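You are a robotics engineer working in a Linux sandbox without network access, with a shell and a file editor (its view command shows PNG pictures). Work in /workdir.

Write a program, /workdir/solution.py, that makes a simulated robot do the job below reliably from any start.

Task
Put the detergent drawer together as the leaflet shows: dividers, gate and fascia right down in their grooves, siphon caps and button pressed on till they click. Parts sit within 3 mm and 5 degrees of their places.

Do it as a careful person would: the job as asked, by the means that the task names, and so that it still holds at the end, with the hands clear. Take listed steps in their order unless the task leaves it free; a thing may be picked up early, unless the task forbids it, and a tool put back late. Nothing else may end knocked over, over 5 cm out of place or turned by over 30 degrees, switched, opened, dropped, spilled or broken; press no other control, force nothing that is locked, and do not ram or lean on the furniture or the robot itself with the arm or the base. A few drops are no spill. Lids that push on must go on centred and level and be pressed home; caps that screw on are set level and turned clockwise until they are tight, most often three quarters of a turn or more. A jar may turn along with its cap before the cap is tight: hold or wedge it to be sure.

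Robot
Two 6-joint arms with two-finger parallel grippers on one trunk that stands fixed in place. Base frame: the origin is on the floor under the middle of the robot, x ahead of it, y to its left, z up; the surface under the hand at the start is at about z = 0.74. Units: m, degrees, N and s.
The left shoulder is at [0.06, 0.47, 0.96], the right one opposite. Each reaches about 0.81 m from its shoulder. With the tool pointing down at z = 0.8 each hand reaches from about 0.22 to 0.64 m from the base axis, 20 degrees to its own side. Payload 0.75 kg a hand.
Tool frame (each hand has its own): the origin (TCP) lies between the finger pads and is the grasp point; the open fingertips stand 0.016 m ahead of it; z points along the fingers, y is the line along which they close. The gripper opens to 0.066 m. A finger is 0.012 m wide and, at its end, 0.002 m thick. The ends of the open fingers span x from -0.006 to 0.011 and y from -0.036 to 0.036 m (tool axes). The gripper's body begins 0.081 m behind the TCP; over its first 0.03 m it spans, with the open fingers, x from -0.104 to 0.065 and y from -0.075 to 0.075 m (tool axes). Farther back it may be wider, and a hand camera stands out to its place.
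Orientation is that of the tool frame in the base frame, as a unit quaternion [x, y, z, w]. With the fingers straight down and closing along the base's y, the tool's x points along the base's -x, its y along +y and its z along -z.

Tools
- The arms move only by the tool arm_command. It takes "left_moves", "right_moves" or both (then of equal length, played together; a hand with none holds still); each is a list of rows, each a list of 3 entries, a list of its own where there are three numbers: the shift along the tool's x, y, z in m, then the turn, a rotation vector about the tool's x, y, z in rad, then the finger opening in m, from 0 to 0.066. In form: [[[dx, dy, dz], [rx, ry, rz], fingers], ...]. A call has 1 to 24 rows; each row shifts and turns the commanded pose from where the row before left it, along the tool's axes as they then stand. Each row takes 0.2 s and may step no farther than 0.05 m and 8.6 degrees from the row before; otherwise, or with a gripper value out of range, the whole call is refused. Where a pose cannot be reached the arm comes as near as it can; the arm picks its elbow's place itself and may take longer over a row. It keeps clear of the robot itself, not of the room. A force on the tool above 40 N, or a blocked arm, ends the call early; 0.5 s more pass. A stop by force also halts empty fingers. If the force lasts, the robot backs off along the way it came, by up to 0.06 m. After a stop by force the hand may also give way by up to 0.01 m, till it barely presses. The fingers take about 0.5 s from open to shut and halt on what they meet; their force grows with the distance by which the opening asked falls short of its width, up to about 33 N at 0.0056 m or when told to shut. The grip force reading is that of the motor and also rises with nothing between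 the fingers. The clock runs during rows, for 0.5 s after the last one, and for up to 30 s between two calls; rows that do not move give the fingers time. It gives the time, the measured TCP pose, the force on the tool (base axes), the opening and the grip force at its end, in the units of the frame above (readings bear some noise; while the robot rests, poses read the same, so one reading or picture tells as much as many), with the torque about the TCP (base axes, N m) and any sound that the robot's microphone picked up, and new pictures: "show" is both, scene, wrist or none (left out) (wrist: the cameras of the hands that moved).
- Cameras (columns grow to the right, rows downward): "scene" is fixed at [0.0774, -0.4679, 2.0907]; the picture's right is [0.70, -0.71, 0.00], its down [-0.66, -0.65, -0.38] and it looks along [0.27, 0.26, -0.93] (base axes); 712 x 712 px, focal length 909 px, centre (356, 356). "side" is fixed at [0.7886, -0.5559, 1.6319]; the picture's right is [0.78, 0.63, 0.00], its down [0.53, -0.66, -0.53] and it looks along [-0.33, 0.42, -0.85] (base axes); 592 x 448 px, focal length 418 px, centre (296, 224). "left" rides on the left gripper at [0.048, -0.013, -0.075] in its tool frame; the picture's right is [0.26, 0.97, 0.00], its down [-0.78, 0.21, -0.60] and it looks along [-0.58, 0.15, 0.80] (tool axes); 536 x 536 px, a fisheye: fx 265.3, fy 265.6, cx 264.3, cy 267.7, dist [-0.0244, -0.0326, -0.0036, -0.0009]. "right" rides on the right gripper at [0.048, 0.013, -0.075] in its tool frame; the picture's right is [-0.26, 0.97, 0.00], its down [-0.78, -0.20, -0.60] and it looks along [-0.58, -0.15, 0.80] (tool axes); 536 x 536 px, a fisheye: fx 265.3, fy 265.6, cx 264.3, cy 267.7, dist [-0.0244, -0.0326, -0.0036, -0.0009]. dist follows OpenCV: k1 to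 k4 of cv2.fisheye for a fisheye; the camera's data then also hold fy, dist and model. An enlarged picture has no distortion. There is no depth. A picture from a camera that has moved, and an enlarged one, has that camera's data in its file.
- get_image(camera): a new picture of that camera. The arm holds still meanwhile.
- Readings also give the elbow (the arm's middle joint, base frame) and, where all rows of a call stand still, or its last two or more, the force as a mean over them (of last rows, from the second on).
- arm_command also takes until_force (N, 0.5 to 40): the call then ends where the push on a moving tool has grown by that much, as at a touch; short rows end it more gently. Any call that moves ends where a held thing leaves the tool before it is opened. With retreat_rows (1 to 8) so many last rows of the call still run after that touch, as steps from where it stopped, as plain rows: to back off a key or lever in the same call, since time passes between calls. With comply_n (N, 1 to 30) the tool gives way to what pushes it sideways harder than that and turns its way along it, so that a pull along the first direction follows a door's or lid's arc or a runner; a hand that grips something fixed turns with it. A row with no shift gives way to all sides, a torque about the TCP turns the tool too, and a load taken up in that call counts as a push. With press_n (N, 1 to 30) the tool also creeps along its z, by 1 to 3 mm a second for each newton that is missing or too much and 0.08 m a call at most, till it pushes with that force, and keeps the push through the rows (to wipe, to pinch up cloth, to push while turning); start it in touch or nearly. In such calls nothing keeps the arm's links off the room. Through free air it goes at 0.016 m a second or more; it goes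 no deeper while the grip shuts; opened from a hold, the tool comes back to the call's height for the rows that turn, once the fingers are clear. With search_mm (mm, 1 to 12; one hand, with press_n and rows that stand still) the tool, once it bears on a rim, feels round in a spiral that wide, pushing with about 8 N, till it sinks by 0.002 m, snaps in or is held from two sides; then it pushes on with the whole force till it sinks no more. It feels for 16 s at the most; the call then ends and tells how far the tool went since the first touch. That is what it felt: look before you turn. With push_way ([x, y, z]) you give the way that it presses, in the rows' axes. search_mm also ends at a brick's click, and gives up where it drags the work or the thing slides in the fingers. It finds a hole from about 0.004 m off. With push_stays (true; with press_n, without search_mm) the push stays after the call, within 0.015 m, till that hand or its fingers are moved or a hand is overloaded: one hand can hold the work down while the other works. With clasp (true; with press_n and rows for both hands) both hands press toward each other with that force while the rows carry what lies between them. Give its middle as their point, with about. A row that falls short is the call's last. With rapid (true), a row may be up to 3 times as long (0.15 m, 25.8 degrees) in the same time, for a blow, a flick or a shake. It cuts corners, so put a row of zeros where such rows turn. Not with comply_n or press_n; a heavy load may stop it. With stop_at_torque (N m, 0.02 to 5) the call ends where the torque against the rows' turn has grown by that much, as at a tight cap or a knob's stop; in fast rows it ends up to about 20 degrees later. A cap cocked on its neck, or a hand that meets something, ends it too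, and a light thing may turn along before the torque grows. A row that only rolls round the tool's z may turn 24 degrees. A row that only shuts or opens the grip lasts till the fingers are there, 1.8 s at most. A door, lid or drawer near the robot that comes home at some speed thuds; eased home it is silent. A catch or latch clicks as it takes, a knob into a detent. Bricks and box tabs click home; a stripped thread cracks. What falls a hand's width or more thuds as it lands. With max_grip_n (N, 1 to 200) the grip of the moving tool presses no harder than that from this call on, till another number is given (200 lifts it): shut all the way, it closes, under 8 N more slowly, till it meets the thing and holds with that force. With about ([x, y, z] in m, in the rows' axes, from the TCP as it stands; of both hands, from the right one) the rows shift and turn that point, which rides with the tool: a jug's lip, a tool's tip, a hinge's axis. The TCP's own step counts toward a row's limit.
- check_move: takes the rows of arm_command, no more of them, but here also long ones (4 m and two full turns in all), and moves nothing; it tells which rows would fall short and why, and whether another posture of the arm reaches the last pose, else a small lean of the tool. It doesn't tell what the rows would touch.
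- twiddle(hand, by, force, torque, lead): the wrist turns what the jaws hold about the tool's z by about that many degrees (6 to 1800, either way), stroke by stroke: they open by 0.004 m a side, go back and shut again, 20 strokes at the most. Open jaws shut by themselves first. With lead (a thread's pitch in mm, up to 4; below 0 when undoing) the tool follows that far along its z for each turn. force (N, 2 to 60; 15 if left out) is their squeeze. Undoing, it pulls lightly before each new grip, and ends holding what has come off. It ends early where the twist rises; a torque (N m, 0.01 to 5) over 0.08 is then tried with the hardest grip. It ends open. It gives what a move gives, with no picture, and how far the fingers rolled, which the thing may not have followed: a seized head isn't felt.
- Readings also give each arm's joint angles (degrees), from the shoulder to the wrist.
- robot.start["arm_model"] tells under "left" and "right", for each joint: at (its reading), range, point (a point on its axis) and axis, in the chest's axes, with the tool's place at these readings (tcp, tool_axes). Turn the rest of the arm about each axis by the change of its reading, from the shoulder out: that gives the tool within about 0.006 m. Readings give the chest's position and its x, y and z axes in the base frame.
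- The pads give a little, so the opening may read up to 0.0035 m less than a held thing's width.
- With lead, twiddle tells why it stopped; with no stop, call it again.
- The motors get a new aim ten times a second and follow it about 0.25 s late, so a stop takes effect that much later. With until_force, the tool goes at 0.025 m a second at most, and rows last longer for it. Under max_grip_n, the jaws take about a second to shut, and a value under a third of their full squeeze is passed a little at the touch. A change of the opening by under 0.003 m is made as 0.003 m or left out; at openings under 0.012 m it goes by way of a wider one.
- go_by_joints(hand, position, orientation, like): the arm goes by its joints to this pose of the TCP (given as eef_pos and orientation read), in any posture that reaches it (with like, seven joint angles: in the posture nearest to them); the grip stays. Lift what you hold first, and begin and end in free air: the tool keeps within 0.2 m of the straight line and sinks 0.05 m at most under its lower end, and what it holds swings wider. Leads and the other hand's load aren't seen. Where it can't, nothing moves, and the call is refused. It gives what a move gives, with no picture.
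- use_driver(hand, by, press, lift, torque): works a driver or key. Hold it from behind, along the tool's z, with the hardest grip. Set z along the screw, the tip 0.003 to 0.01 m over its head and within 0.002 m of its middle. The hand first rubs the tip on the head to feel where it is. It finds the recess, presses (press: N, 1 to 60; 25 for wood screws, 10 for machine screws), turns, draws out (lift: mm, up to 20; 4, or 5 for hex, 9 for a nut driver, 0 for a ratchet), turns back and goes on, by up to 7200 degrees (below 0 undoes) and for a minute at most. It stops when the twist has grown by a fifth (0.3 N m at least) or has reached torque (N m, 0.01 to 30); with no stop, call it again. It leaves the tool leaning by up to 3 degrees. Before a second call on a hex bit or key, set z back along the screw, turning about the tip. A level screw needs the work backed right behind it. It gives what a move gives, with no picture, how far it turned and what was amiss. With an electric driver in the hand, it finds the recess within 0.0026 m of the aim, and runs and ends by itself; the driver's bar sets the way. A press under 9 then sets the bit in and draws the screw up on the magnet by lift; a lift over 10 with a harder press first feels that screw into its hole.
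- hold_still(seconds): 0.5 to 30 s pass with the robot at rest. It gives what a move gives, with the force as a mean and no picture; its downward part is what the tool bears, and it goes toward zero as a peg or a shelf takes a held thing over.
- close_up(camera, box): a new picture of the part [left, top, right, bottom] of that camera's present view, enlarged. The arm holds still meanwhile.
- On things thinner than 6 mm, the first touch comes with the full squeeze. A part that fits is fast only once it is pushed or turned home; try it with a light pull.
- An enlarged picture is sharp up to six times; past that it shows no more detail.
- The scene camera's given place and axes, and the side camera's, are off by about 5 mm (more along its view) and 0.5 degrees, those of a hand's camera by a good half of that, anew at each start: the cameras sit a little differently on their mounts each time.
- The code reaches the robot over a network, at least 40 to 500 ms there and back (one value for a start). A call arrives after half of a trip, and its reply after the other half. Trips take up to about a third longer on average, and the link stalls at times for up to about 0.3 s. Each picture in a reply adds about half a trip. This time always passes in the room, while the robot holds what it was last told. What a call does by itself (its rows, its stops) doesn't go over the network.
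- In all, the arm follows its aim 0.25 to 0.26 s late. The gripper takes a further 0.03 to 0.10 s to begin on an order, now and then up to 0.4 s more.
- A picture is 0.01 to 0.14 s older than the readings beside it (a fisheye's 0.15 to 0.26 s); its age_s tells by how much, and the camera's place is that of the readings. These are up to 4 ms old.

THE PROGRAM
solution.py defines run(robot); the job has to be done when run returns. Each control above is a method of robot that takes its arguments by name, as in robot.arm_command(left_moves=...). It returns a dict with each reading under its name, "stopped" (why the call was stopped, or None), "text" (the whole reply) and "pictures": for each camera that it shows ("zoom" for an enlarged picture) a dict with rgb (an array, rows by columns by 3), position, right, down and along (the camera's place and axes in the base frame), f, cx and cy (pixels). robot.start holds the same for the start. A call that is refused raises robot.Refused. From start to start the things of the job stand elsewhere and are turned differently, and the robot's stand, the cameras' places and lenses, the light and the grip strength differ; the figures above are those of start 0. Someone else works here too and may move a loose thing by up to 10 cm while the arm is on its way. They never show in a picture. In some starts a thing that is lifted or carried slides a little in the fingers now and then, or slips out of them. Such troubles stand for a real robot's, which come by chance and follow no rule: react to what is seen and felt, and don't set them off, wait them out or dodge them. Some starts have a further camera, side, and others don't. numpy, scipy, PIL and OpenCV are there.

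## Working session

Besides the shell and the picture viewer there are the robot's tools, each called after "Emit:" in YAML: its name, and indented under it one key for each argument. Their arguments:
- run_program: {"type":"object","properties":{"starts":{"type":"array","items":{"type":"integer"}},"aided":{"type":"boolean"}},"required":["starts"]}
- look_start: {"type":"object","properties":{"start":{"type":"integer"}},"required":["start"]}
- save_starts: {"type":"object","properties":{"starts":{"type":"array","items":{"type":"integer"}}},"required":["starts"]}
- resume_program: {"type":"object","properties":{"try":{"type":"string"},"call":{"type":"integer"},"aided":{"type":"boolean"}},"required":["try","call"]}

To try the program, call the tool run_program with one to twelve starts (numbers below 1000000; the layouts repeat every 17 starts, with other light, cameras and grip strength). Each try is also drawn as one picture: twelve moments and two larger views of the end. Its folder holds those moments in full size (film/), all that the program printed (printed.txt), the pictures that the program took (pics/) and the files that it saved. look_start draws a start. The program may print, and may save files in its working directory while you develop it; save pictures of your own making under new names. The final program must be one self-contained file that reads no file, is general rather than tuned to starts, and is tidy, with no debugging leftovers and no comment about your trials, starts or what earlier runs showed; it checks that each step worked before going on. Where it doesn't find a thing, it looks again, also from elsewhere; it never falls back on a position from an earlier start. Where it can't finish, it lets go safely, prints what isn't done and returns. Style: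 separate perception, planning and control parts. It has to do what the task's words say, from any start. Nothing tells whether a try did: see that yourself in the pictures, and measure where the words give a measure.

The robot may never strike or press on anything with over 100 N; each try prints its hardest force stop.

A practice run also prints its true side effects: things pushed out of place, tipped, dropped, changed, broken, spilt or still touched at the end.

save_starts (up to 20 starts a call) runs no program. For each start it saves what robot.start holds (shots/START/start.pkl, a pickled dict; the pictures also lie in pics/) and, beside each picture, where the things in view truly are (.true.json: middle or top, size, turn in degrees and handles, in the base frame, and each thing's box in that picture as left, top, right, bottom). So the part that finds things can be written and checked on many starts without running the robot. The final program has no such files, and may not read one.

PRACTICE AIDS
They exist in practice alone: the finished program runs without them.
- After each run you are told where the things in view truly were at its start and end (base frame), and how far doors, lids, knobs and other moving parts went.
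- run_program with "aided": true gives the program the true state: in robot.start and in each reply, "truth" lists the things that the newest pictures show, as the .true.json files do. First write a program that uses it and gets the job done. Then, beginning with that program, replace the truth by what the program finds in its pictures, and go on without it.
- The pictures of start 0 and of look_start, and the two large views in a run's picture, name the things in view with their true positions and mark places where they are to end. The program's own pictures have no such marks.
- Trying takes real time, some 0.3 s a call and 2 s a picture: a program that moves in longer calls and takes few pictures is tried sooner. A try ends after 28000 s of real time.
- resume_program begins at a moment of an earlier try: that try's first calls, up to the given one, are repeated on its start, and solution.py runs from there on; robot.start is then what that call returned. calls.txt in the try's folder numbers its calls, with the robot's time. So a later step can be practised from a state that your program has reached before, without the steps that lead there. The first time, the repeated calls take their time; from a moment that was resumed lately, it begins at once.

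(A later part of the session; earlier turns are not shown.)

```bash
cd /workdir && cat src/47_world.py && cat src/00_head.py src/05_dev.py
```

```text
# ======================================================================================
# Perception: keeping track of everything
# ======================================================================================

FIRM_GRIP = (1.0, 0.5, 0.8, 1.2, 2, 1.2)


class Trouble(Exception):
    """A step did not go as planned."""


def cube(middle, half):
    return middle + np.array(box(*[(-half, half)] * 3))


class World:
    """The things on the table, as the fixed cameras and the hands' cameras show them."""

    REGION = np.array(box((0.2, 0.72), (-0.62, 0.48), (TABLE + BOARD,)))

    def __init__(self, robot):
        self.camera = FixedCamera(robot, "scene")
        self.things, self.fixtures, self.edge = [], [], None

    def named(self, name):
        return [thing for thing in self.things if thing.name == name]

    @property
    def drawer(self):
        return self.named("drawer")[0]

    @property
    def boards(self):
        return [thing for thing in self.things if thing.kind.tone == "wood"]

    def loose(self, name=None):
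        """The parts, or those of one name, that are not yet in their seats."""
        return [thing for thing in self.things if not thing.seated and thing.name not in FURNITURE and name in (None, thing.name)]

    def obstacles(self, but=()):
        return [thing for thing in self.things if not thing.held and thing not in but] + self.fixtures

    def survey(self, parts, zoom=3):
        """Finds the furniture and these loose parts from above, with the arms out of the way."""
        view = self.camera.view(self.REGION, zoom)
        if self.edge is None:
            self._place_camera(view)
        chart = Chart(view)
        self.edge = chart.edge if self.edge is None else self.edge
        found, cloth = self._find_drawer(view, chart), chart.cloth()
        if cloth:
            chart.strike_out(cloth)
        find_all(FURNITURE[1:], view, chart, found, self.things)
        names = [thing.name for thing in found]
        found += [thing for thing in self.things if thing.held or thing.name in FURNITURE and thing.name not in names]
        self._find_loose(view, chart, found, parts)
        if not self.fixtures:
            self.fixtures = [self._side_wall()] + [cloth] * bool(cloth)
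        note("survey", [(t.name, round(t.score, 2)) for t in found])  #DEV

    def _place_camera(self, view):
        """Corrects the fixed camera's pose by the drawer and the boards, which stand flat on the table."""
        chart = Chart(view)
        found = self._find_drawer(view, chart)
        find_all(FURNITURE[1:3], view, chart, found)
        for thing in found:
            thing.loosen(15, 0.02, 0.02, 3)
        fit([view], found, [view.frame] + [thing.frame for thing in found], reach=0.004)

    def _find_drawer(self, view, chart):
        """The drawer, and what is in it."""
        if not self.named("drawer"):
            found = []
            find_all(["drawer"], view, chart, found)
            if not found:
                raise Trouble("the drawer is not to be seen")
            return found
        drawer, parts = self.drawer, self.with_parts(self.drawer)[1:]
        white = chart.maps["white"]
        chart.maps["white"] = np.maximum(white, chart.maps["blue"] * any(part.name == "cover" for part in parts))
        guesses = [shifted(T, Z * (TABLE - T[2, 3])) for T in chart.guesses(drawer.kind, [], 3)]
        guesses += [T @ pose(rotation=rot(Z, 180)) for T in guesses]
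        chart.maps["white"] = white
        drawer.score = best_fit(view, drawer, [drawer.pose()] + guesses, [], 0.012, parts)
        if drawer.score < 0.25:
            raise Trouble("the drawer is not to be seen")
        chart.strike_out(drawer, tones=("white", "grey"))
        for part in parts:
            chart.strike_out(part, 3, ("grey", part.kind.tone))
        return [drawer] + parts

    def search_from(self, arm, parts):
        """Looks for those of these parts that are missing with a hand's camera."""
        region = apply(arm.camera.frame.world(), box((-0.3, 0.3), (-0.3, 0.3), (0.3,)))
        view = self.look(arm, region)[0]
        chart = Chart(view)
        for thing in self.things:
            if thing.kind.tone != "wood":
                chart.strike_out(thing)
        self._find_loose(view, chart, self.things, parts)

    def _find_loose(self, view, chart, known, names):
        """Makes the known things, and those of these names that the view shows beside them, all there is."""
        missing = [name for name in KINDS for _ in range(names.count(name) - [t.name for t in known].count(name))]
        find_all(missing, view, chart, known)
        self.things = known
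        for thing in known:
            if thing.frame.parent is None:
                thing.square_up()
                if thing.name == "cap" and thing.lies():
                    thing.loosen(1, 1, 0.5, 1)
                    tell_ends(view, thing, fit([view], [thing], [thing.frame], known, 0.001))

    def _side_wall(self):
        """The table ends at a wall on the right: the hands stay near the things on that side."""
        y = min(thing.corners()[:, 1].min() for thing in self.things) / MM - 140
        return Body(solids("other", box((-100, 1000), (y - 200, y), (0, 2000))), Frame(np.eye(4)))

    def look(self, arm, points, detail=None, sought=None, checked=None, doubted=False, aloft=False):
        """Fits the tool and the things in view to the hand's pictures of some points, and of a detail.

        A thing that is sought may have been moved, and if doubted may lie another way round;
        one that is checked may stand off its seat. Aloft, what the hand holds touches nothing else.
        """
        views = [arm.view(region) for region in (points, detail) if region is not None]
        view, tool, doubt = views[0], arm.frame, arm.loosen()
        seen = self._shown_by(view)
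        standing = [thing for thing in seen if not thing.held]
        movable = [thing for thing in seen if thing in (arm.holds, checked) or not (thing.seated or thing.held)]
        for thing in self.things:
            thing.score = 0.0
        if not standing:
            return views
        distance = min(norm(thing.middle() - view.frame.world()[:3, 3]) for thing in standing)
        shift, turn = np.sqrt(np.diag(doubt).reshape(2, 3).max(1))
        reach = 3 * np.hypot(shift, turn * distance)
        if reach > 0.006:
            search(view, standing, [tool], seen, reach, np.degrees(2.5 * turn))
        if sought in standing:
            sought.loosen(15, 0.05, 0.1, 8) if sought.name in FURNITURE else sought.loosen(15, 3, 1, 8)
            search(view, [t for t in self.with_parts(sought) if t in seen], [sought.frame], seen, 0.02, 12)
            if doubted and sought.name not in FURNITURE:
                sought.square_up()
                best_fit(view, sought, [sought.pose()] + rivals(sought, self.things, view.frame.world()[:3, 3]), seen, 0.003)
        for thing in standing:
            if thing.name == "drawer" or thing.name == "long divider" and thing is sought:
                self._try_lengthwise(view, thing, seen)
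        if checked in seen:
            self._try_heights(view, checked, seen)
        if sought and arm.holds in seen:
            self._find_in_hand(views[-1], arm.holds, seen)
            if aloft:
                self._find_slide(views[-1], arm.holds, seen)
        for thing in movable:
            self._loosen(thing, tool, thing is sought or thing is checked)
        outcome = fit(views, seen, [tool] + [thing.frame for thing in movable], (), 0.003, 0.0008)
        for thing in seen:
            thing.score = outcome.score(thing)
        if max(thing.score for thing in standing) > 0.3:
            arm.calibration.learn(tool.T, outcome.covariance[:6, :6])
        show(views, outcome, arm, seen)  #DEV
        for thing in seen:
            if thing.name == "cap" and not thing.seated and (aloft or not thing.held):
                tell_ends(views[-1], thing, outcome)
        return views

    def _shown_by(self, view):
        return [thing for thing in self.things if thing.name != "leaflet"
                and view.contains(view.project(apply(thing.pose(), thing.kind.skin)), -20).sum() > 4]

    def watch(self, watcher, thing, view):
        """Finds how a part lies between the pads, from its own hand's view and one from the side."""
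        side, pads = watcher.view(cube(thing.middle(), max(0.04, 0.8 * thing.kind.radius))), thing.frame.parent.T @ pose(PADS)
        seen, T, tried = self._shown_by(side), thing.frame.T, []
        watcher.frame.expect((3, 3, 3, 1, 1, 1))
        backdrop = fit([side], self.with_parts(self.drawer), [watcher.frame], seen, 0.006, 0.0008)
        stride = min(np.degrees(0.005 / thing.kind.radius), 12)
        for turn, across, along in box((0, -1, 1, -2, 2), (0, -5, 5), (0, -5, 5)):
            thing.frame.T = turned(shifted(T, np.array([across, 0, along]) * MM), rot(Y, turn * stride), PADS)
            thing.loosen_about(pads, (3, 0.4, 3, 1, 6, 1))
            merit = fit([side, view], [thing], [thing.frame], self.things, 0.003, 0.0015).merit(thing)
            tried.append((merit - 4 * any((turn, across, along)), thing.frame.T))
        thing.frame.T = max(tried, key=lambda rival: rival[0])[1]
        thing.loosen_about(pads, FIRM_GRIP)
        outcome = fit([side, view], [thing], [thing.frame], self.things, 0.0015, 0.0008)
        outcome.groups += backdrop.groups  #DEV
        show([side, view], outcome, watcher, seen)  #DEV
        note("watched", difference(pose(PADS), thing.frame.T @ inverse(T) @ pose(PADS)) / MM_DEG, np.sort([m for m, _ in tried])[::-1][:45:4].round())  #DEV

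    def with_parts(self, thing):
        return [other for other in self.things if thing.frame in other.frame.chain()]

    def _try_lengthwise(self, view, thing, others):
        """A long thing's long edges fit wherever it is along its length: tries it at several places.

        The long divider, which only its ribs tell from its reverse, is also tried end for end.
        """
        bodies = [part for part in self.with_parts(thing) if part in others]
        T, tried = thing.frame.T, []
        span, turns, tilt = (15, (0,), 0.05) if thing.name == "drawer" else (30, (0, 180), 0.5)
        for turn, shift in itertools.product(turns, range(-span, span + 1, 3)):
            thing.frame.T = T @ pose(shift * MM * X, rot(Z, turn))
            thing.loosen(2, tilt, 0.1, 0.5)
            outcome = fit([view], bodies, [thing.frame], others, 0.002, 0.002)
            merit = sum(map(outcome.merit, bodies))
            if len(turns) > 1:
                merit += outcome.merit(thing, lambda edges: np.abs(edges.along[:, 0]) < 0.5)
            tried.append((merit - 0.1 * abs(shift), thing.frame.T) if shift or turn else (merit + 2, T))
        thing.frame.T = max(tried, key=lambda rival: rival[0])[1]
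        if (np.array(gap(T, thing.frame.T)) > (0.001, 90)).any(): note("lengthwise", thing.name, (difference(T, thing.frame.T) / MM_DEG)[[0, 5]], np.array([m for m, _ in tried]).round())  #DEV

    def _try_heights(self, view, thing, others):
        """A part may have stuck on its way down."""
        T, tried = thing.frame.T, []
        for height in (0, 5, 10, 16, 22, 30):
            thing.frame.T = shifted(T, height * MM * Z)
            self._loosen(thing, None, True)
            outcome = fit([view], [thing], [thing.frame], others, 0.002, 0.002)
            tried.append((outcome.merit(thing) - 3 - 0.1 * height, thing.frame.T) if height else (outcome.merit(thing), T))
        thing.frame.T = max(tried, key=lambda rival: rival[0])[1]
        if thing.frame.T is not T: note("heights", np.array([m for m, _ in tried]))  #DEV

    @staticmethod
    def _find_in_hand(view, thing, others):
        """A held thing may have slid or turned between the pads."""
        T, pads = thing.frame.T, thing.frame.parent.T @ pose(PADS)
        thing.loosen_about(pads, FIRM_GRIP)
        outcome = fit([view], [thing], [thing.frame], others, 0.002, 0.001)
        best = (outcome.merit(thing) + 2 + 0.05 * outcome.amount(thing), T)
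        thing.frame.T = thing.as_gripped
        thing.loosen_about(pads, FIRM_GRIP)
        merit = fit([view], [thing], [thing.frame], others, 0.002, 0.001).merit(thing)
        best = max(best, (merit, thing.frame.T), key=lambda rival: rival[0])
        thing.frame.T = T
        thing.loosen_about(pads, (3, 0.5, 2, 1.5, 6, 1.5))
        for angle, across, along in itertools.product((0, -4, 4, -9, 9), (0, -4, 4), (0, 4)):
            thing.frame.T = turned(shifted(T, np.array([across, 0, along]) * MM), rot(Y, angle), PADS)
            merit = fit([view], [thing], [thing.frame], others, 0.002, 0.001).merit(thing)
            slid = norm(apply(thing.frame.T @ inverse(T), PADS) - PADS) / MM
            best = max(best, (merit - 0.25 * slid ** 2, thing.frame.T), key=lambda rival: rival[0])
        thing.frame.T = best[1]
        note("  in hand", difference(T @ inverse(T) @ pose(PADS), best[1] @ inverse(T) @ pose(PADS)) / MM_DEG)  #DEV

    @staticmethod
    def _find_slide(view, thing, others):
        """A plate that has slid down looks like one that is off centre; but the pads keep it centred."""
        T, tool = thing.frame.T, thing.frame.parent.T
        square, down, tried = thing.between_pads(T), unit(-tool[2, :3] * (1, 0, 1)), []
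        for slide in (0, 4):
            thing.frame.T = shifted(square, slide * MM * down)
            thing.loosen_about(tool @ pose(PADS, np.c_[np.cross(Y, down), Y, down]), (1, 0.15, 4, 0.7, 2, 0.7))
            tried.append((fit([view], [thing], [thing.frame], others, 0.002, 0.0008).merit(thing) - slide / 4, thing.frame.T))
        slid = max(tried, key=lambda rival: rival[0])[1]
        thing.frame.T = slid if norm(apply(slid @ inverse(square), PADS) - PADS) > 0.002 else T
        if thing.frame.T is not T: note("slid in hand", (apply(slid @ inverse(square), PADS) - PADS) / MM)  #DEV

    @staticmethod
    def _loosen(thing, tool, unsure):
        if thing.held:
            thing.loosen_about(tool.T @ pose(PADS), FIRM_GRIP)
        elif thing.kind.tone == "wood":
            thing.loosen(0.5, 0.05, 0.1, 0.2)
        elif thing.name == "drawer":
            thing.loosen(5 if unsure else 2, 0.05, 0.1, 3 if unsure else 1)
        elif thing.seated:
            thing.loosen(*((2, 1, 4, 2) if thing.name == "cover" else (0.35, 1, 5, 0.7)))
        else:
            thing.loosen(5 if unsure else 1.5, 2, 0.7, 4 if unsure else 2)
"""Puts the detergent drawer together as its leaflet shows."""

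import itertools

import cv2
import numpy as np
from numpy.linalg import norm
from scipy import ndimage, stats
from scipy.spatial import ConvexHull, cKDTree
from scipy.spatial.transform import Rotation
import pickle as _pickle, time as _time  #DEV
np.set_printoptions(precision=2, suppress=True, linewidth=200)  #DEV
_dev = dict(n=0, calls=0, f=None, on=False, t=0)  #DEV
def note(*words):  #DEV
    if _dev['on']:  #DEV
        _dev['f'] = _dev['f'] or open('notes.txt', 'w')  #DEV
        print('[%d %ds]' % (_dev['calls'], _dev['t']), *words, file=_dev['f'], flush=True)  #DEV
def show(views, outcome, arm, seen):  #DEV
    if not _dev['on']: return  #DEV
    _dev['n'] += 1  #DEV
    for view, tag in zip(views, ('', 'd', 'e')):  #DEV
        k = 1.5 if view.size[0] < 800 else 1  #DEV
        im = cv2.resize(np.clip(view.rgb[:, :, ::-1], 0, 255).astype(np.uint8), None, fx=k, fy=k, interpolation=cv2.INTER_CUBIC)  #DEV
        for g in outcome.groups:  #DEV
            for p, q in zip(view.project(apply(g.body.frame.world(), g.points)), g.support(1.2 * g.pitch)) if g.view is view else ():  #DEV
                cv2.circle(im, tuple(int(v) for v in ((p + 0.5) * k - 0.5) * 16), 18, (0, 200, 0) if q > 0.4 else (0, 0, 255), -1, cv2.LINE_AA, 4)  #DEV
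        cv2.putText(im, '%d c%d' % (_dev['n'], _dev['calls']), (5, 25), 0, 0.9, (255, 0, 255), 2)  #DEV
        cv2.imwrite('look%03d%s.jpg' % (_dev['n'], tag), im)  #DEV
    _pickle.dump(dict(call=_dev['calls'], things=[(t.name, t.pose(), t.held, t.seated) for t in seen], camera=view.frame.world(), tool=arm and arm.tool(), width=arm and arm.width, f=view.f, centre=view.centre), open('look%03d.pkl' % _dev['n'], 'wb'))  #DEV
    note('look', _dev['n'], arm and difference(arm.frame.expected, arm.frame.T) / MM_DEG, ' '.join('%s:%.2f' % (t.name[:5], t.score) for t in seen if outcome.amount(t) > 8))  #DEV
class Log:  #DEV
    def __init__(s, robot):  #DEV
        s.r = robot; s.start = robot.start; s.Refused = robot.Refused; s.f = open('log.pkl', 'wb'); _dev['on'] = True  #DEV
        s.dump('start', {}, robot.start)  #DEV
    def dump(s, name, kw, r):  #DEV
        d = dict(r); d['pictures'] = {k: {a: b for a, b in v.items() if a != 'rgb'} for k, v in r.get('pictures', {}).items()}  #DEV
        _pickle.dump((name, kw, d, _time.time()), s.f); s.f.flush(); _dev['t'] = r.get('time', _dev['t'])  #DEV
    def __getattr__(s, name):  #DEV
        def f(**kw):  #DEV
            r = getattr(s.r, name)(**kw); _dev['calls'] += 1; s.dump(name, kw, r)  #DEV
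            return r  #DEV
        return f  #DEV
def checkpoint(job, label='', **extra):  #DEV
    if not _dev['on']: return  #DEV
    class P(_pickle.Pickler):  #DEV
        def persistent_id(s, o):  #DEV
            if isinstance(o, Log): return ('robot', 0)  #DEV
            if isinstance(o, type) and globals().get(o.__name__) is o and o.__module__ == Log.__module__: return ('class', o.__name__)  #DEV
            if isinstance(o, Kind): return ('kind', [k for k, v in KINDS.items() if v is o][0])  #DEV
            if isinstance(o, list):  #DEV
                for k, v in KINDS.items():  #DEV
                    if v.solids is o: return ('solids', k)  #DEV
    with open('state%03d.pkl' % _dev['calls'], 'wb') as f: P(f, 2).dump((job, extra, _dev['calls'], _dev['n']))  #DEV
    note('checkpoint', label)  #DEV
def restore(robot, path):  #DEV
    class U(_pickle.Unpickler):  #DEV
        def persistent_load(s, p):  #DEV
            return robot if p[0] == 'robot' else globals().get(p[1], Job) if p[0] == 'class' else KINDS[p[1]] if p[0] == 'kind' else KINDS[p[1]].solids  #DEV
    job, extra, _dev['calls'], _dev['n'] = U(open(path, 'rb')).load()  #DEV
    return job, extra  #DEV
```

```bash
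cd /workdir && cat src/70_job.py
```

```text
# ======================================================================================
# Control: the job
# ======================================================================================

WATCH_FROM = 1


class Job:
    def __init__(self, robot):
        self.robot, self.world = robot, World(robot)
        self.arms = [Arm(robot, "left"), Arm(robot, "right")]
        self.arms[0].partner, self.arms[1].partner = self.arms[::-1]
        self.steps, self.upset = leaflet_steps(), False

    # ---- getting about ----

    def go(self, arm, goal):
        """Takes one tool to a pose, with the other one out of the way."""
        if goal is not arm.rest:
            self.park(arm.partner)
        relief, arm.bound_for = Relief(self.world.obstacles()), goal
        goal = shifted(goal, Z * np.clip(relief.rise(goal[None], arm.opening, 4)[0] + 0.006, 0, 0.1))
        arm.trim = np.zeros(6)
        arm.follow(plan_way(arm, goal, relief), exact=False)

    def park(self, arm):
        if gap(arm.tool(), arm.rest)[0] > 0.04:
            self.go(arm, arm.rest)

    def find_mount(self, arm):
        views, widths = [], []
        for opening in (0.02, 0.045):
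            arm.grip(opening)
            views.append(arm.camera.view(apply(arm.tool(), box((-0.02, 0.02), (-0.035, 0.035), (0, 0.02))), arm.width))
            widths.append(arm.width)
        arm.camera.find_mount(views, widths)

    def see(self, arm, points, thing, **options):
        """Looks, and makes sure that a thing is there."""
        clear = 0.18 if thing.name == "button" else 0.28
        views = self.world.look(arm, points, **options)
        if thing.score < clear and "sought" not in options:
            views = self.world.look(arm, points, sought=thing, **options)
        if thing.score < clear:
            raise Trouble("the %s is not where it was" % thing.name)
        return views

    def post_watcher(self, holder):
        """Brings the free hand to where it sees the held part from the side; tells whether it got there."""
        watcher, drawer = holder.partner, self.world.drawer
        way = not watcher.holds and plan_side_view(watcher, holder, Relief(self.world.obstacles()))
        if not way:
            return False
        watcher.opening = WIDEST
        try:
            watcher.follow(way)
        except Trouble as trouble:
            note("watcher stopped", trouble)  #DEV
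            self.free_hand(watcher)
            return False
        self.world.look(watcher, drawer.corners())
        return drawer.score > 0.35

    # ---- taking and letting go ----

    def inspect(self, plan):
        """Has a close look at what is to be taken."""
        arm, thing = plan.arm, plan.thing
        arm.grip(WIDEST)
        self.go(arm, shifted(thing.pose() @ plan.grip, 0.07 * Z))
        region = cube(apply(thing.pose(), plan.grip[:3, 3]), 0.07)
        if thing.name in ("cap", "button"):
            self.world.look(arm, region, sought=thing)
            region = cube(thing.middle(), 0.035)
        self.see(arm, region, thing, sought=thing, doubted=True)
        if thing.name == "cap" and thing.lies():
            self.see_ends(arm, thing)
        thing.square_up()

    def see_ends(self, arm, cap):
        """Looks at a lying cap from beyond either end till it is clear which one is open."""
        for tool in plan_end_views(arm, cap):
            if cap.certainty < 0.7:
                self.go(arm, tool)
                self.world.look(arm, cube(cap.middle(), 0.06), cap.corners(), sought=cap, doubted=True)

    def take(self, plan):
        """Shuts the fingers on a thing, unless a last look shows that it lies otherwise; tells whether it did."""
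        arm, thing, world = plan.arm, plan.thing, self.world
        note("take", thing.name, arm.side, round(plan.quality, 2), "lean", lean(thing.pose() @ plan.grip).round(), plan.grip[:3, 3] / MM, plan.width, plan.room)  #DEV

        def grip(height=0.0):
            return shifted(thing.pose() @ plan.grip, height * Z)

        def look(**options):
            self.see(arm, cube(apply(grip(), FINGERTIP), 0.035), thing, **options)

        if (np.array(gap(arm.tool(), grip(0.07))) > (0.015, 5)).any():
            self.go(arm, grip(0.07))
        arm.grip(plan.width + plan.room)
        arm.line(grip(0.028))
        expected = grip()
        look(sought=thing, doubted=thing.score < 0.45 or thing.name in ("button", "fascia"))
        if (np.array(gap(expected, grip())) > (0.02, 15)).any() or Relief(world.obstacles()).hand_rise(grip()[None], 0) > 0:
            note("lies otherwise", gap(expected, grip()))  #DEV
            arm.lift(0.045)
            return False
        clear = max(thing.corners()[:, 2].max() - apply(grip(), FINGERTIP)[2], 0.004) + 0.004
        arm.aim(grip(min(clear, 0.018)), -Z, FINGERTIP, 0.8)
        look()
        if not self.lower_fingers(arm, grip()):
            raise Trouble("the fingers do not get to the %s" % thing.name)
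        arm.grip(0)
        note("gripped", difference(arm.tool() @ pose(FINGERTIP), grip() @ pose(FINGERTIP))[:3] / MM, arm.width)  #DEV
        if not arm.has(plan.width):
            arm.grip(plan.width + plan.room)
            raise Trouble("the fingers missed the %s" % thing.name)
        thing.grip, thing.may_seat, arm.holds, arm.held_width = plan.grip, plan.seats, thing, plan.width
        thing.as_gripped = thing.between_pads(inverse(arm.tool()) @ thing.pose())
        thing.attach(arm.frame, thing.as_gripped)
        return True

    @staticmethod
    def lower_fingers(arm, goal):
        """Brings the open fingers down to a pose, or onto the floor just above it; tells whether they got there."""
        trim, height, short = arm.trim, 0.0, 0.0
        for tries in range(8):
            miss = arm.aim(shifted(goal, height * Z), -Z, FINGERTIP, 0.6)
            if np.abs(miss @ goal[:3, :3]).max() < (1.1 + tries / 6) * MM or norm(miss) > 0.005 and norm(arm.force()) > 18:
                break
            if short > 0.0015 and -miss[2] > 0.75 * short:
                arm.trim, height, short = trim, height - miss[2], 0.0
                note("floor", height / MM)  #DEV
                if height > 0.0045:
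                    return False
            else:
                short = -miss[2]
        return norm(miss) < 0.004

    def pick_up(self, plan):
        arm, thing = plan.arm, plan.thing
        if not self.take(plan):
            return False
        arm.lift(0.04, 0.04)
        self.world.look(arm, cube(thing.middle(), 0.06), thing.corners(), sought=thing, aloft=True)
        if not arm.has(plan.width):
            raise Trouble("the %s slipped from the fingers" % thing.name)
        return True

    def let_go(self, arm, parent=None):
        """Opens the fingers and lifts them off; what they held is then fixed to the parent frame."""
        thing = arm.holds
        T = thing.pose() if parent is None else inverse(parent.world()) @ thing.pose()
        thing.attach(parent, T)
        thing.grip, arm.holds = None, None
        arm.grip(arm.held_width + ROOM_TO_LEAVE)
        arm.lift(0.035)

    # ---- the three kinds of move ----

    def slide(self, plan):
        """Slides the drawer along the table."""
        arm, drawer = plan.arm, plan.thing
        note("slide to", plan.goal[:2, 3], heading(plan.goal[:3, 0]), len(plan.way))  #DEV
        if not self.take(plan):
            return
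        start = drawer.pose()
        tools = [shifted(T, 0.0015 * Z) @ inverse(drawer.frame.T) for T in [start] + plan.way[1:]]
        arm.follow([arm.calibration.joints_for(between(a, b, share)) for a, b in zip(tools, tools[1:]) for share in (1 / 3, 2 / 3, 1)])
        self.let_go(arm)
        drawer.frame.T = flat_pose(*drawer.pose()[:2, 3], TABLE, heading(drawer.pose()[:3, 0]))
        arm.grip(WIDEST)
        self.see(arm, drawer.corners(), drawer, sought=drawer)
        note("slid to", drawer.pose()[:2, 3], heading(drawer.pose()[:3, 0]))  #DEV

    def set_down(self, plan):
        """Puts the held part on the table, to take it anew."""
        arm, thing, world = plan.arm, plan.thing, self.world
        note("set down at", plan.goal[:3, 3], plan.goal[2, :3])  #DEV

        def tool(height):
            return shifted(plan.goal, height * Z) @ inverse(thing.frame.T)

        self.go(arm, tool(0.03))
        world.look(arm, cube(thing.middle() - 0.03 * Z, 0.1), thing.corners(), sought=thing, aloft=True)
        arm.aim(tool(0.006), -Z, FINGERTIP, 0.9)
        arm.aim(tool(-0.001), -Z, FINGERTIP, 0.0, back=0.009)
        self.let_go(arm)
        thing.frame.T = come_to_rest(thing.kind, turned(thing.pose(), level(thing.pose()), thing.middle()), slabs(world.things))
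        arm.grip(WIDEST)
        self.see(arm, cube(thing.middle(), 0.1), thing, sought=thing, doubted=True)
        thing.square_up()

    def insert(self, step, plan):
        """Starts the held part in its guide, slides it down as far as the fingers have room, and lets go."""
        arm, thing, drawer = plan.arm, plan.thing, self.world.drawer
        entry = Entry(step, plan, drawer)

        def look(**options):
            views = self.see(arm, entry.region(), drawer, detail=entry.detail(), **options)
            if watched and entry.depth() < 0.01:
                self.world.watch(arm.partner, thing, views[-1])
            note("rel", (entry.feet_from(entry.goal) - step.entry * Z).ravel() / MM, round(entry.off_line(), 1))  #DEV
            if not arm.has(arm.held_width):
                raise Trouble("the %s slipped from the fingers" % thing.name)

        step.goal = entry.goal
        for each in self.arms:
            each.heard_click = False
        self.go(arm, entry.tool_aloft())
        checkpoint(self, "hover", plan=plan)  #DEV
        watched = False
        for attempt in range(8):
            if attempt < 2 and step.tries >= WATCH_FROM and not watched:
                watched = self.post_watcher(arm)
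            step.tries += 1
            look(sought=drawer, aloft=not watched)
            thing.may_seat &= gap(thing.frame.T, thing.as_gripped)[1] < 25
            if not thing.may_seat:
                raise Trouble("the %s is not the right way round in the fingers" % thing.name)
            note("try", step.tries, entry.approach.low / MM, watched)  #DEV
            self.line_up(arm, entry, look)
            if self.enter(arm, entry, look) and self.descend(arm, entry, look):
                break
            arm.lift(max(entry.depth(), 0) + 0.02, 0.03)
            entry.vary()
            arm.line(entry.tool_aloft(), exact=False)
        else:
            thing.may_seat = not step.clicks
            raise Trouble("the %s does not enter its guide" % step.name)
        self.let_go(arm, drawer.frame)
        thing.frame.T, thing.seated, step.thing = step.goal, True, thing
        self.park(arm.partner)
        checkpoint(self, "released", plan=plan)  #DEV

    @staticmethod
    def line_up(arm, entry, look):
        """Comes at the guide anew till the part stands just before it, and in line with it."""
        pivot = apply(entry.thing.frame.T, entry.feet.mean(0))
        arm.aim(entry.tool_before(0.009), entry.way(), pivot, 0.9)
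        look()
        for tries in range(14):
            arm.aim(entry.tool_before(0.003 / -entry.approach.way[2]), entry.way(), pivot, 0.45)
            if entry.off_line() < 1 + tries / 14:
                look()
                if entry.off_line() < 1.15 + tries / 14:
                    return

    @staticmethod
    def enter(arm, entry, look):
        """Goes on into the mouth of the guide; tells whether the part is in it."""
        arm.advance(entry.way() * (entry.feet_from(entry.mouth)[0, 2] + entry.approach.depth) / -entry.approach.way[2])
        look(sought=entry.drawer)
        for least in (-0.001, 0.0025, 0.0035):
            if entry.depth() < 0.0015 and entry.depths().max() > least and not entry.tips_over():
                arm.advance(-0.003 * Z)
                look()
        return entry.depth() > 0.0015 and entry.in_guide()

    def descend(self, arm, entry, look):
        """Slides the part down as far as the fingers have room; tells whether it may be let go."""
        step, around = entry.step, Relief(self.world.obstacles())
        rise = max(around.rise(entry.tool_for(entry.goal)[None], arm.held_width + room, 2)[0] for room in (0, ROOM_TO_LEAVE))
        rise = np.clip(rise, step.rests_at + 0.0005, step.release)
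        note("down", rise)  #DEV
        if step.clicks:
            arm.advance(Z * min(rise + entry.depth() - step.entry, 0))
            look()  #DEV
            return True
        arm.line(entry.tool_for(shifted(entry.goal, rise * Z)), 0.02)
        look(sought=entry.drawer)
        return entry.depth() > min(0.012, 0.3 * step.entry) and entry.in_guide()

    # ---- making sure ----

    def off_seat(self, arm, thing, seat):
        """Looks at a part in the drawer; tells how far it is from its seat: sideways and at its highest corner."""
        drawer, thing.frame.T = self.world.drawer, seat
        self.see(arm, cube(thing.middle(), 0.06), drawer, sought=drawer, checked=thing)
        moves = apply(thing.frame.T, thing.kind.corners) - apply(seat, thing.kind.corners)
        note("off seat", thing.name, round(thing.score, 2), moves.mean(0) / MM, moves[:, 2].max() / MM)  #DEV
        return norm(moves.mean(0)[:2]), moves[:, 2].max()

    def clicked(self):
        return any(arm.heard_click for arm in self.arms)

    def press(self, step):
        """Pushes a part down with the shut fingertips, harder till it is home; tells the arm, and whether it is."""
        world, thing = self.world, step.thing

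        def top():
            return apply(thing.pose(), thing.kind.top)

        def over(height):
            return shifted(tool, top() + height * Z - apply(tool, FINGERTIP))

        arm, tool = plan_press(self.arms, thing, Relief(world.obstacles()))
        self.go(arm, over(0.035))
        arm.grip(0)
        self.off_seat(arm, thing, step.goal)
        arm.aim(over(0.012), -Z, FINGERTIP, 0.8)
        self.see(arm, cube(top(), 0.05), world.drawer)
        for tries in range(6):
            arm.aim(over(0.004), -Z, FINGERTIP, 0.6)
            if norm((apply(arm.tool(), FINGERTIP) - top())[:2]) < (1.3 + tries / 3) * MM:
                break
        before = apply(arm.tool(), FINGERTIP)  #DEV
        for force in (9, 16, 23, 30) if step.clicks else (6, 12, 18):
            arm.press(force, 2)
            proud = (apply(arm.tool(), FINGERTIP) - apply(world.drawer.pose() @ step.goal, thing.kind.top))[2]
            note("pressed", force, lean(tool).round(), (apply(arm.tool(), FINGERTIP) - before) / MM, arm.force(), "proud", round(proud / MM, 1))  #DEV
            home = self.clicked() if step.clicks else proud < 0.004
            if home:
                break
        arm.advance(0.05 * Z, 0.05)
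        arm.anchor()
        arm.line(over(0.035), exact=False)
        return arm, home

    def secure(self, arm, step):
        """Checks the part that was put in, and presses it home if it needs that.

        Seen from above, a plate's height is known only roughly; in doubt it is pressed and felt.
        """
        felt_home = False
        for tries in range(3):
            if tries or not arm:
                arm, felt_home = self.press(step)
            aside, above = self.off_seat(arm, step.thing, step.goal)
            looks_home = step.thing.score > 0.2 and aside < 0.002 and above < max(0.002, 0.16 * step.entry * felt_home)
            if self.clicked() if step.clicks else looks_home:
                step.thing.frame.T, step.done = step.goal, True
                return
        raise Trouble("the %s is not right down" % step.name)

    def look_in_seat(self, step):
        """A part that was lost over its guide may have dropped into it."""
        world, thing = self.world, Thing(step.name, step.goal)
        thing.attach(world.drawer.frame, step.goal)
        thing.seated = True
        others = [t for t in world.things if t.seated or t.name != step.name or norm(t.middle() - thing.middle()) > 0.03]
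        arm, tool = plan_press(self.arms, thing, Relief(world.obstacles()))
        arm.grip(WIDEST)
        self.go(arm, shifted(tool, 0.04 * Z))
        before, world.things = world.things, others + [thing]
        try:
            if self.off_seat(arm, thing, step.goal)[0] < 0.002 and thing.score > 0.35:
                step.thing = thing
        finally:
            if not step.thing:
                world.things = before
        step.goal = step.thing and step.goal

    # ---- the whole ----

    def do(self, step):
        """Gets a step's part into the drawer, sliding that or setting the part down on the way if need be."""
        done = []
        while len(done) < 10:
            what, plan = plan_next(self.world, self.arms, self.steps, step, done)
            done.append(what)
            if what == "slide":
                self.inspect(plan)
                self.slide(plan)
                continue
            if not plan.arm.holds:
                self.inspect(plan)
                aim = step if what == "seat" else None
                plan = plan_again(self.world, plan, aim)
                plan = plan and self.pick_up(plan) and plan_again(self.world, plan, aim)
            if plan and what != "seat":
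                self.set_down(plan)
            elif plan:
                self.insert(step, plan)
                self.secure(plan.arm, step)
                checkpoint(self, "done " + step.name)  #DEV
                return
        raise Trouble("the %s does not get to its place" % step.name)

    def make_sure_of(self, name):
        """Sees to it that a loose part of this name is known; looks again, more closely and from elsewhere."""
        world, parts = self.world, [step.name for step in self.steps]

        if not world.loose(name):
            self.start_afresh(zoom=5)
        for arm, tool in plan_search(world, self.arms) if not world.loose(name) else ():
            arm.grip(WIDEST)
            self.go(arm, tool)
            world.search_from(arm, parts)
            if world.loose(name):
                break
        if not world.loose(name):
            raise Trouble("the %s is nowhere to be seen" % name)

    def prepare(self):
        for arm in self.arms:
            arm.anchor()
            self.find_mount(arm)
            self.park(arm)
        self.world.survey([step.name for step in self.steps])

    def free_hand(self, arm):
        """After a mishap: lifts a hand clear; it keeps a part that it still holds."""
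        if not arm.anchored:
            arm.anchor()
        thing = arm.holds
        if thing and (thing.name == "drawer" or not arm.has(arm.held_width)):
            self.let_go(arm)
        elif not thing and arm.width > arm.opening + 0.0007:
            arm.grip(arm.width + ROOM_TO_LEAVE)
        if apply(arm.tool(), FINGERTIP)[2] < TABLE + 0.12:
            arm.lift(0.06, 0.04)
        self.park(arm)

    def start_afresh(self, zoom=3):
        for arm in sorted(self.arms, key=lambda arm: -arm.tool()[2, 3]):
            self.free_hand(arm)
        self.world.survey([step.name for step in self.steps], zoom)

    def put_away(self):
        """Sets down whatever part is in a hand."""
        for arm in self.arms:
            if arm.holds:
                plan = plan_putting_away(self.world, arm)
                self.set_down(plan)

    def persist(self, action, tries):
        """Tries an action till it goes through, starting afresh after each mishap; tells whether it did."""
        for attempt in range(tries):
            try:
                if self.upset:
                    self.start_afresh(zoom=3 + attempt // 2 % 2)
                self.upset = False
                action()
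                return True
            except Exception as trouble:
                if not isinstance(trouble, Trouble): note(__import__("traceback").format_exc())  #DEV
                note("TROUBLE", trouble)  #DEV
                print(trouble)
                self.upset = True
                for arm in self.arms:
                    arm.snags += [arm.bound_for] * (arm.bound_for is not arm.rest)
                    arm.bound_for = arm.rest
                checkpoint(self, "trouble")  #DEV
        return False

    def carry_out(self, step):
        if step.goal is not None and not step.thing and not any(arm.holds for arm in self.arms):
            self.look_in_seat(step)
        if step.thing:
            plan = step.name == "fascia" and plan_freeing(self.world, self.arms, step)
            if plan:
                self.inspect(plan)
                self.slide(plan)
            self.secure(None, step)
        else:
            self.make_sure_of(step.name)
            self.do(step)

    def run(self):
        self.persist(self.prepare, 3)
        checkpoint(self, "surveyed")  #DEV
        self.carry_on()

    def carry_on(self):
        for step in self.steps:
            if not step.done and not self.persist(lambda: self.carry_out(step), 9):  #DEV
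                break
        self.persist(self.put_away, 3)
        self.persist(self.start_afresh, 2)
        missing = [step.name for step in self.steps if not step.done]
        print("Not done: " + ", ".join(missing) if missing else "The drawer is put together.")
```

```bash
cd /workdir && cat src/25_shapes.py && grep -n "^def \|^class \|    def " src/30_edges.py src/10_geometry.py
```

```text
# ======================================================================================
# The things of the job (millimetres, origin under the middle of each)
# ======================================================================================

TABLE = 0.74
BOARD = 9 * MM


def solids(tone, *pieces):
    return [Solid(corners, tone) for corners in pieces]


def groove(place, foot, top):
    """Two ribs with a flared mouth; place maps (across, out from the wall, z) to the thing."""
    levels = [(foot, 1.75), (top - 3, 1.75), (top, 3.1)]
    return [[place(side * across, out, z) for z, inner in levels for across in (inner, 4.3) for out in (0, 4)]
            for side in (-1, 1)]


def drawer_shape():
    pieces = [box((-115, 115), (-58, 58), (0, 4))]
    for s in (-1, 1):
        pieces += [box((-115, 115), (55 * s, 58 * s), (4, 48)), box((112 * s, 115 * s), (-55, 55), (4, 48)),
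                   box((-115, -112), (58 * s, 63 * s), (0, 44)) + box((-114.2, -112.8), (58 * s, 61 * s), (48,)),
                   box((99 + 4.25 * s, 99 + 8 * s), (-38, -18), (4, 44)),
                   box((94.75, 103.25), (-28 + 6.3 * s, -28 + 10 * s), (4, 44))]
        pieces += groove(lambda across, out, z: (s * (112 - out), across, z), 4, 48)
    for x, s in GROOVES:
        pieces += groove(lambda across, out, z: (x + across, s * (55 - out), z), 4, 48)
    for x in POSTS:
        pieces += [lathe([(4, 6), (4, 32.8), (2.8, 34)], x, 28), lathe([(7, 4), (7, 6)], x, 28)]
    return solids("white", *pieces)


def long_divider_shape():
    pieces = [box((-111.5, 111.5), (-1.5, 1.5), (0, 44))]
    for x, s in GROOVES:
        pieces += groove(lambda across, out, z: (x + across, s * (1.5 + out), z), 0, 44)
    return solids("white", *pieces)


def fascia_shape():
    """The slab with its finger recess lies at x < 0, the channels for the drawer at x > 0."""
    arc = np.linspace(0, np.pi / 2, 5)

    def rounded(ends, xs):
        return [(x, s * (69 + 6 * np.cos(a)), 35 + t * (29 + 6 * np.sin(a)))
                for x in xs for s in ends for t in (-1, 1) for a in arc]

    front = (-12, -4)
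    pieces = [rounded((-1, 1), (-4, 0)), box(front, (-42, 42), (0, 14)), box(front, (-42, 42), (36, 70)),
              box((0, 2.8), (-50, 50), (48, 51))]
    for s in (-1, 1):
        pieces += [rounded((s,), front) + box(front, (42 * s,), (0, 70)),
                   box((0, 7), (63.3 * s, 67 * s), (0, 47)), box((3.5, 7), (58.4 * s, 63.3 * s), (0, 47))]
    return solids("white", *pieces)


def cover_shape():
    skirts = [box((12 * s, 64 * s), (23.5 * t, 25 * t), (0, 6)) for s in (-1, 1) for t in (-1, 1)]
    return (solids("blue", box((-75, 75), (-29, 29), (6, 8.3)), box((-20, 20), (-2.8, 2.8), (8.3, 21)), *skirts)
            + solids("hole", *(lathe([(12, 8), (12, 8.35)], x) for x in (-55, 55))))


def button_shape():
    arc = np.linspace(0, np.pi / 2, 4)
    octant = [(6 + 2 * np.cos(a) * np.cos(b), 9 + 2 * np.sin(a) * np.cos(b), 5 + 2 * np.sin(b)) for a in arc for b in arc]
    head = [np.multiply(point, signs) + (0, 0, 19) for point in octant for signs in box(*[(-1, 1)] * 3)]
    stem = box((-4, 4), (-6, 6), (1.5, 12)) + box((-2.8, 2.8), (-4.8, 4.8), (0,))
    return solids("orange", head, stem, *(box((x - 0.8, x + 0.8), (-7.6, 7.6), (26, 26.5)) for x in (-4, 0, 4)))


def divider_board_shape():
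    rails = [box((x + 1.9 * s, x + 7.9 * s), (y - 20, y + 20), (9, 20)) for x, y in RAILS for s in (-1, 1)]
    rails += [box(xs, (-30, 30), (9, 20)) for xs in ((-60, -51), (-82, -73))]
    return solids("wood", box((-110, 110), (-120, 120), (0, 9))) + solids("peg", *rails)


def siphon_board_shape():
    holders = [box((x - 20, x + 20), (85 + 1.9 * s, 85 + 7.9 * s), (9, 20)) for x in (-75, 75) for s in (-1, 1)]
    holders += [lathe([(3.8, 9), (3.8, 19)], x, -70, 12) for x in (-70, 0)] + [box((55, 85), (-85, -55), (9, 22))]
    return solids("wood", box((-125, 125), (-120, 120), (0, 9))) + solids("peg", *holders)


GROOVES = ((-36, 1), (38, 1), (-10, -1))
POSTS = (1, 75)
RAILS = ((5, 50), (70, 50), (38, -60))
HOLDERS = {"button": ("siphon board", [(70, -70, 10)]),
           **dict.fromkeys(("short divider", "gate"), ("divider board", [(x, y, 9) for x, y in RAILS]))}


class Kind:
    """A shape, the ways it can rest, and the turns about z that leave it the same."""

    def __init__(self, shape, rests=(), turns=1, stands=True):
        self.solids, self.tone, self.turns = shape, shape[0].tone, turns
        self.corners = np.concatenate([solid.corners for solid in shape])
        self.corners = self.corners[ConvexHull(self.corners).vertices]
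        self.centre = (self.corners.min(0) + self.corners.max(0)) / 2
        self.radius = norm(self.corners - self.centre, axis=1).max()
        extents = np.ptp(self.corners, axis=0)
        self.thin, self.long = 1.0 * (extents < 0.3 * np.median(extents)), np.eye(3)[extents.argmax()]
        self.top = self.corners[self.corners[:, 2] > self.corners[:, 2].max() - 1e-4].mean(0)
        random, sizes = np.random.default_rng(0), np.array([solid.radius ** 2 for solid in shape])
        pieces = [shape[k].corners for k in random.choice(len(shape), 500, p=sizes / sizes.sum())]
        self.skin = np.vstack([self.corners] + [random.dirichlet([1.5 / len(piece)] * len(piece)) @ piece for piece in pieces])
        self.rests = [np.eye(3)] + [rot(axis, 90) for axis in rests]
        self.steady = self.rests[0 if stands else 1:]
        self.twins = np.array([pose(rotation=rot(Z, 360 * k / turns)) for k in range(turns)])

    def resting(self, R, x, y, floor):
        """The pose, turned by R, with the middle over (x, y) and the lowest corner on the floor."""
        middle = R @ self.centre
        return pose((x - middle[0], y - middle[1], floor - (self.corners @ R[2]).min()), R)


KINDS = {
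    "leaflet": Kind(solids("white", box((-210, 210), (-96, -95), (0,)) + box((-210, 210), (52, 53), (265,)))),
    "drawer": Kind(drawer_shape()),
    "divider board": Kind(divider_board_shape()),
    "siphon board": Kind(siphon_board_shape()),
    "cover": Kind(cover_shape(), (), 2),
    "gate": Kind(solids("blue", box((-26.5, 26.5), (-1.5, 1.5), (0, 40)), box((-11, 11), (-1.5, 1.5), (40, 54))),
                 (X,), 2, stands=False),
    "cap": Kind(solids("green", lathe([(8, 0), (8, 38.5), (6.5, 40)]))
                + solids("hole", lathe([(4.5, -0.05), (4.5, 0.5)])), (Y,), 24),
    "button": Kind(button_shape(), (Y, X), 2, stands=False),
    "fascia": Kind(fascia_shape(), (Y, -Y)),
    "long divider": Kind(long_divider_shape(), (X, -X)),
    "short divider": Kind(solids("grey", box((-26.5, 26.5), (-1.5, 1.5), (0, 44))), (X,), 2, stands=False),
}
FURNITURE = ("drawer", "siphon board", "divider board", "leaflet")


class Approach:
    """How a part comes at its guide (drawer's axes).

    A plate has hardly any play, so it comes tilted: its low corner enters with room to spare,
    and a slanting descent by depth takes that corner home before the other one enters. With a
    twist, the part's lower edge shears along the drawer's rim and squares the two up.
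    """

    def __init__(self, depth, low=(0, 0), tilt=0.0, twist=0.0, aside=(0, 0), slant=(0, 0), play=(0.7, 0.7)):
        self.depth, self.play, self.tilt, self.twist = depth * MM, np.array(play) * MM, tilt, twist
        self.low, self.aside, self.way = np.r_[low, 0] * MM, np.r_[aside, 0] * MM, unit(np.r_[slant, -1.0])

    def start(self, T):
        """The part's pose as its low corner reaches the guide; T is that of a straight descent."""
        R = rot(Z, self.twist) @ rot(unit(np.cross(Z, self.low)), self.tilt)
        return shifted(turned(T, R, T[:3, 3] + self.low), self.aside)


class Step:
    """One step of the leaflet: a part, its seat in the drawer, and the approaches to choose from.

    entry is how high over its seat the part meets its guide, release how high it may be let go.
    """

    def __init__(self, name, seat, yaw, entry, release, approaches, clicks=False):
        self.name, self.seat, self.clicks = name, flat_pose(*np.array(seat) * MM, yaw), clicks
        self.entry, self.release, self.rests_at, self.approaches = entry * MM, release * MM, 0.002 * clicks, approaches
        self.thing, self.goal, self.tries, self.done = None, None, 0, False


def leaflet_steps():
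    def across(name, x, side):
        return Step(name, (x, 28.25 * side, 4), 90, 44, 30, [
            Approach(7.5, (0, 26.5 * end), 5, 0, (0, -2.5 * end), (0, 0.8 * end), (0.6, 1.1)) for end in (-1, 1)])

    return [Step("long divider", (0, 0, 4), 0, 44, 30, [
                Approach(9.5, (111.5, 0), 1.6, aside=(-2.3, 0), slant=(0.65, 0), play=(1.2, 0.75))]),
            across("short divider", -36, 1), across("short divider", 38, 1), across("gate", -10, -1),
            Step("cap", (1, 28, 6), 0, 28, 19, [Approach(6)], clicks=True),
            Step("cap", (75, 28, 6), 0, 28, 19, [Approach(6)], clicks=True),
            Step("cover", (38, 28.25, 42), 0, 6, 2, [Approach(4, (60, 0), play=(1.0, 1.1))]),
            Step("button", (99, -28, 32), 0, 12, 5, [Approach(5)], clicks=True),
            Step("fascia", (-115.25, 0, 0), 0, 48, 30, [
                Approach(13, (0, 63 * end), 4, 0.5 * end, (-1.9, 2.3 * end), (0.5, -0.52 * end), (0.5, 0.8))
                for end in (-1, 1)])]
src/30_edges.py:10:class Frame:
src/30_edges.py:13:    def __init__(self, T, parent=None, spread=None):
src/30_edges.py:19:    def expect(self, spread, T=None):
src/30_edges.py:26:    def world(self):
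src/30_edges.py:29:    def chain(self):
src/30_edges.py:33:class Body:
src/30_edges.py:36:    def __init__(self, solids, frame):
src/30_edges.py:39:    def middle(self):
src/30_edges.py:43:class View:
src/30_edges.py:46:    def __init__(self, picture, frame):
src/30_edges.py:55:    def project(self, points):
src/30_edges.py:59:    def rays(self, pixels):
src/30_edges.py:64:    def contains(self, pixels, margin=2):
src/30_edges.py:67:    def clip(self, ends, T):
src/30_edges.py:77:    def sample(self, pixels, image=None):
src/30_edges.py:85:def cast(bodies, origin, rays):
src/30_edges.py:108:def tone_match(tone, colours, lenient=True):
src/30_edges.py:130:class Edges:
src/30_edges.py:133:    def __init__(self, view, body, bodies, spacing, reach):
src/30_edges.py:142:    def _choose_points(self, spacing):
src/30_edges.py:168:    def _keep(self, rows):
src/30_edges.py:172:    def _keep_visible(self, others, reach):
src/30_edges.py:193:    def _share_weight(self, spacing):
src/30_edges.py:204:    def _read_profiles(self, reach):
src/30_edges.py:237:    def offsets(self, T=None):
src/30_edges.py:242:    def pull(self, sigma):
src/30_edges.py:249:    def support(self, sigma=1.0):
src/30_edges.py:254:    def jacobian(self, frame):
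src/30_edges.py:268:def lay_out(views, targets, others, spacing, reach):
src/30_edges.py:281:def improve(groups, frames, pulls):
src/30_edges.py:298:def settle(groups, frames, shares):
src/30_edges.py:310:def edge_maps(image, faint):
src/30_edges.py:318:def sweep(view, groups, reach, roll, count=3):
src/30_edges.py:348:def search(view, targets, frames, others, reach, roll):
src/30_edges.py:370:def fit(views, targets, frames, others=(), reach=0.004, finest=0.0011):
src/30_edges.py:381:class Fit:
src/30_edges.py:384:    def __init__(self, groups, frames, information):
src/30_edges.py:388:    def _tally(self, body, chosen):
src/30_edges.py:392:    def amount(self, body):
src/30_edges.py:395:    def score(self, body, chosen=lambda edges: 1):
src/30_edges.py:400:    def merit(self, body, chosen=lambda edges: 1):
src/30_edges.py:405:    def spread(self, frame):
src/10_geometry.py:10:def pose(position=(0, 0, 0), rotation=np.eye(3)):
src/10_geometry.py:16:def inverse(T):
src/10_geometry.py:20:def exp_rot(vector):
src/10_geometry.py:24:def log_rot(R):
src/10_geometry.py:28:def rot(axis, degrees):
src/10_geometry.py:32:def apply(T, points):
src/10_geometry.py:36:def shifted(T, shift):
src/10_geometry.py:40:def turned(T, R, about):
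src/10_geometry.py:45:def nudged(T, step):
src/10_geometry.py:50:def difference(A, B):
src/10_geometry.py:56:def gap(A, B):
src/10_geometry.py:62:def between(A, B, share):
src/10_geometry.py:66:def unit(v):
src/10_geometry.py:70:def ramp(value, low, high):
src/10_geometry.py:74:def wrap(degrees):
src/10_geometry.py:78:def heading(v):
src/10_geometry.py:82:def flat_pose(x, y, z, yaw):
src/10_geometry.py:86:class Solid:
src/10_geometry.py:89:    def __init__(self, corners, tone):
src/10_geometry.py:111:    def cast(self, origin, rays):
src/10_geometry.py:123:    def distance(self, points):
src/10_geometry.py:128:def box(xs, ys, zs):
src/10_geometry.py:132:def lathe(profile, x=0.0, y=0.0, sides=24):
```

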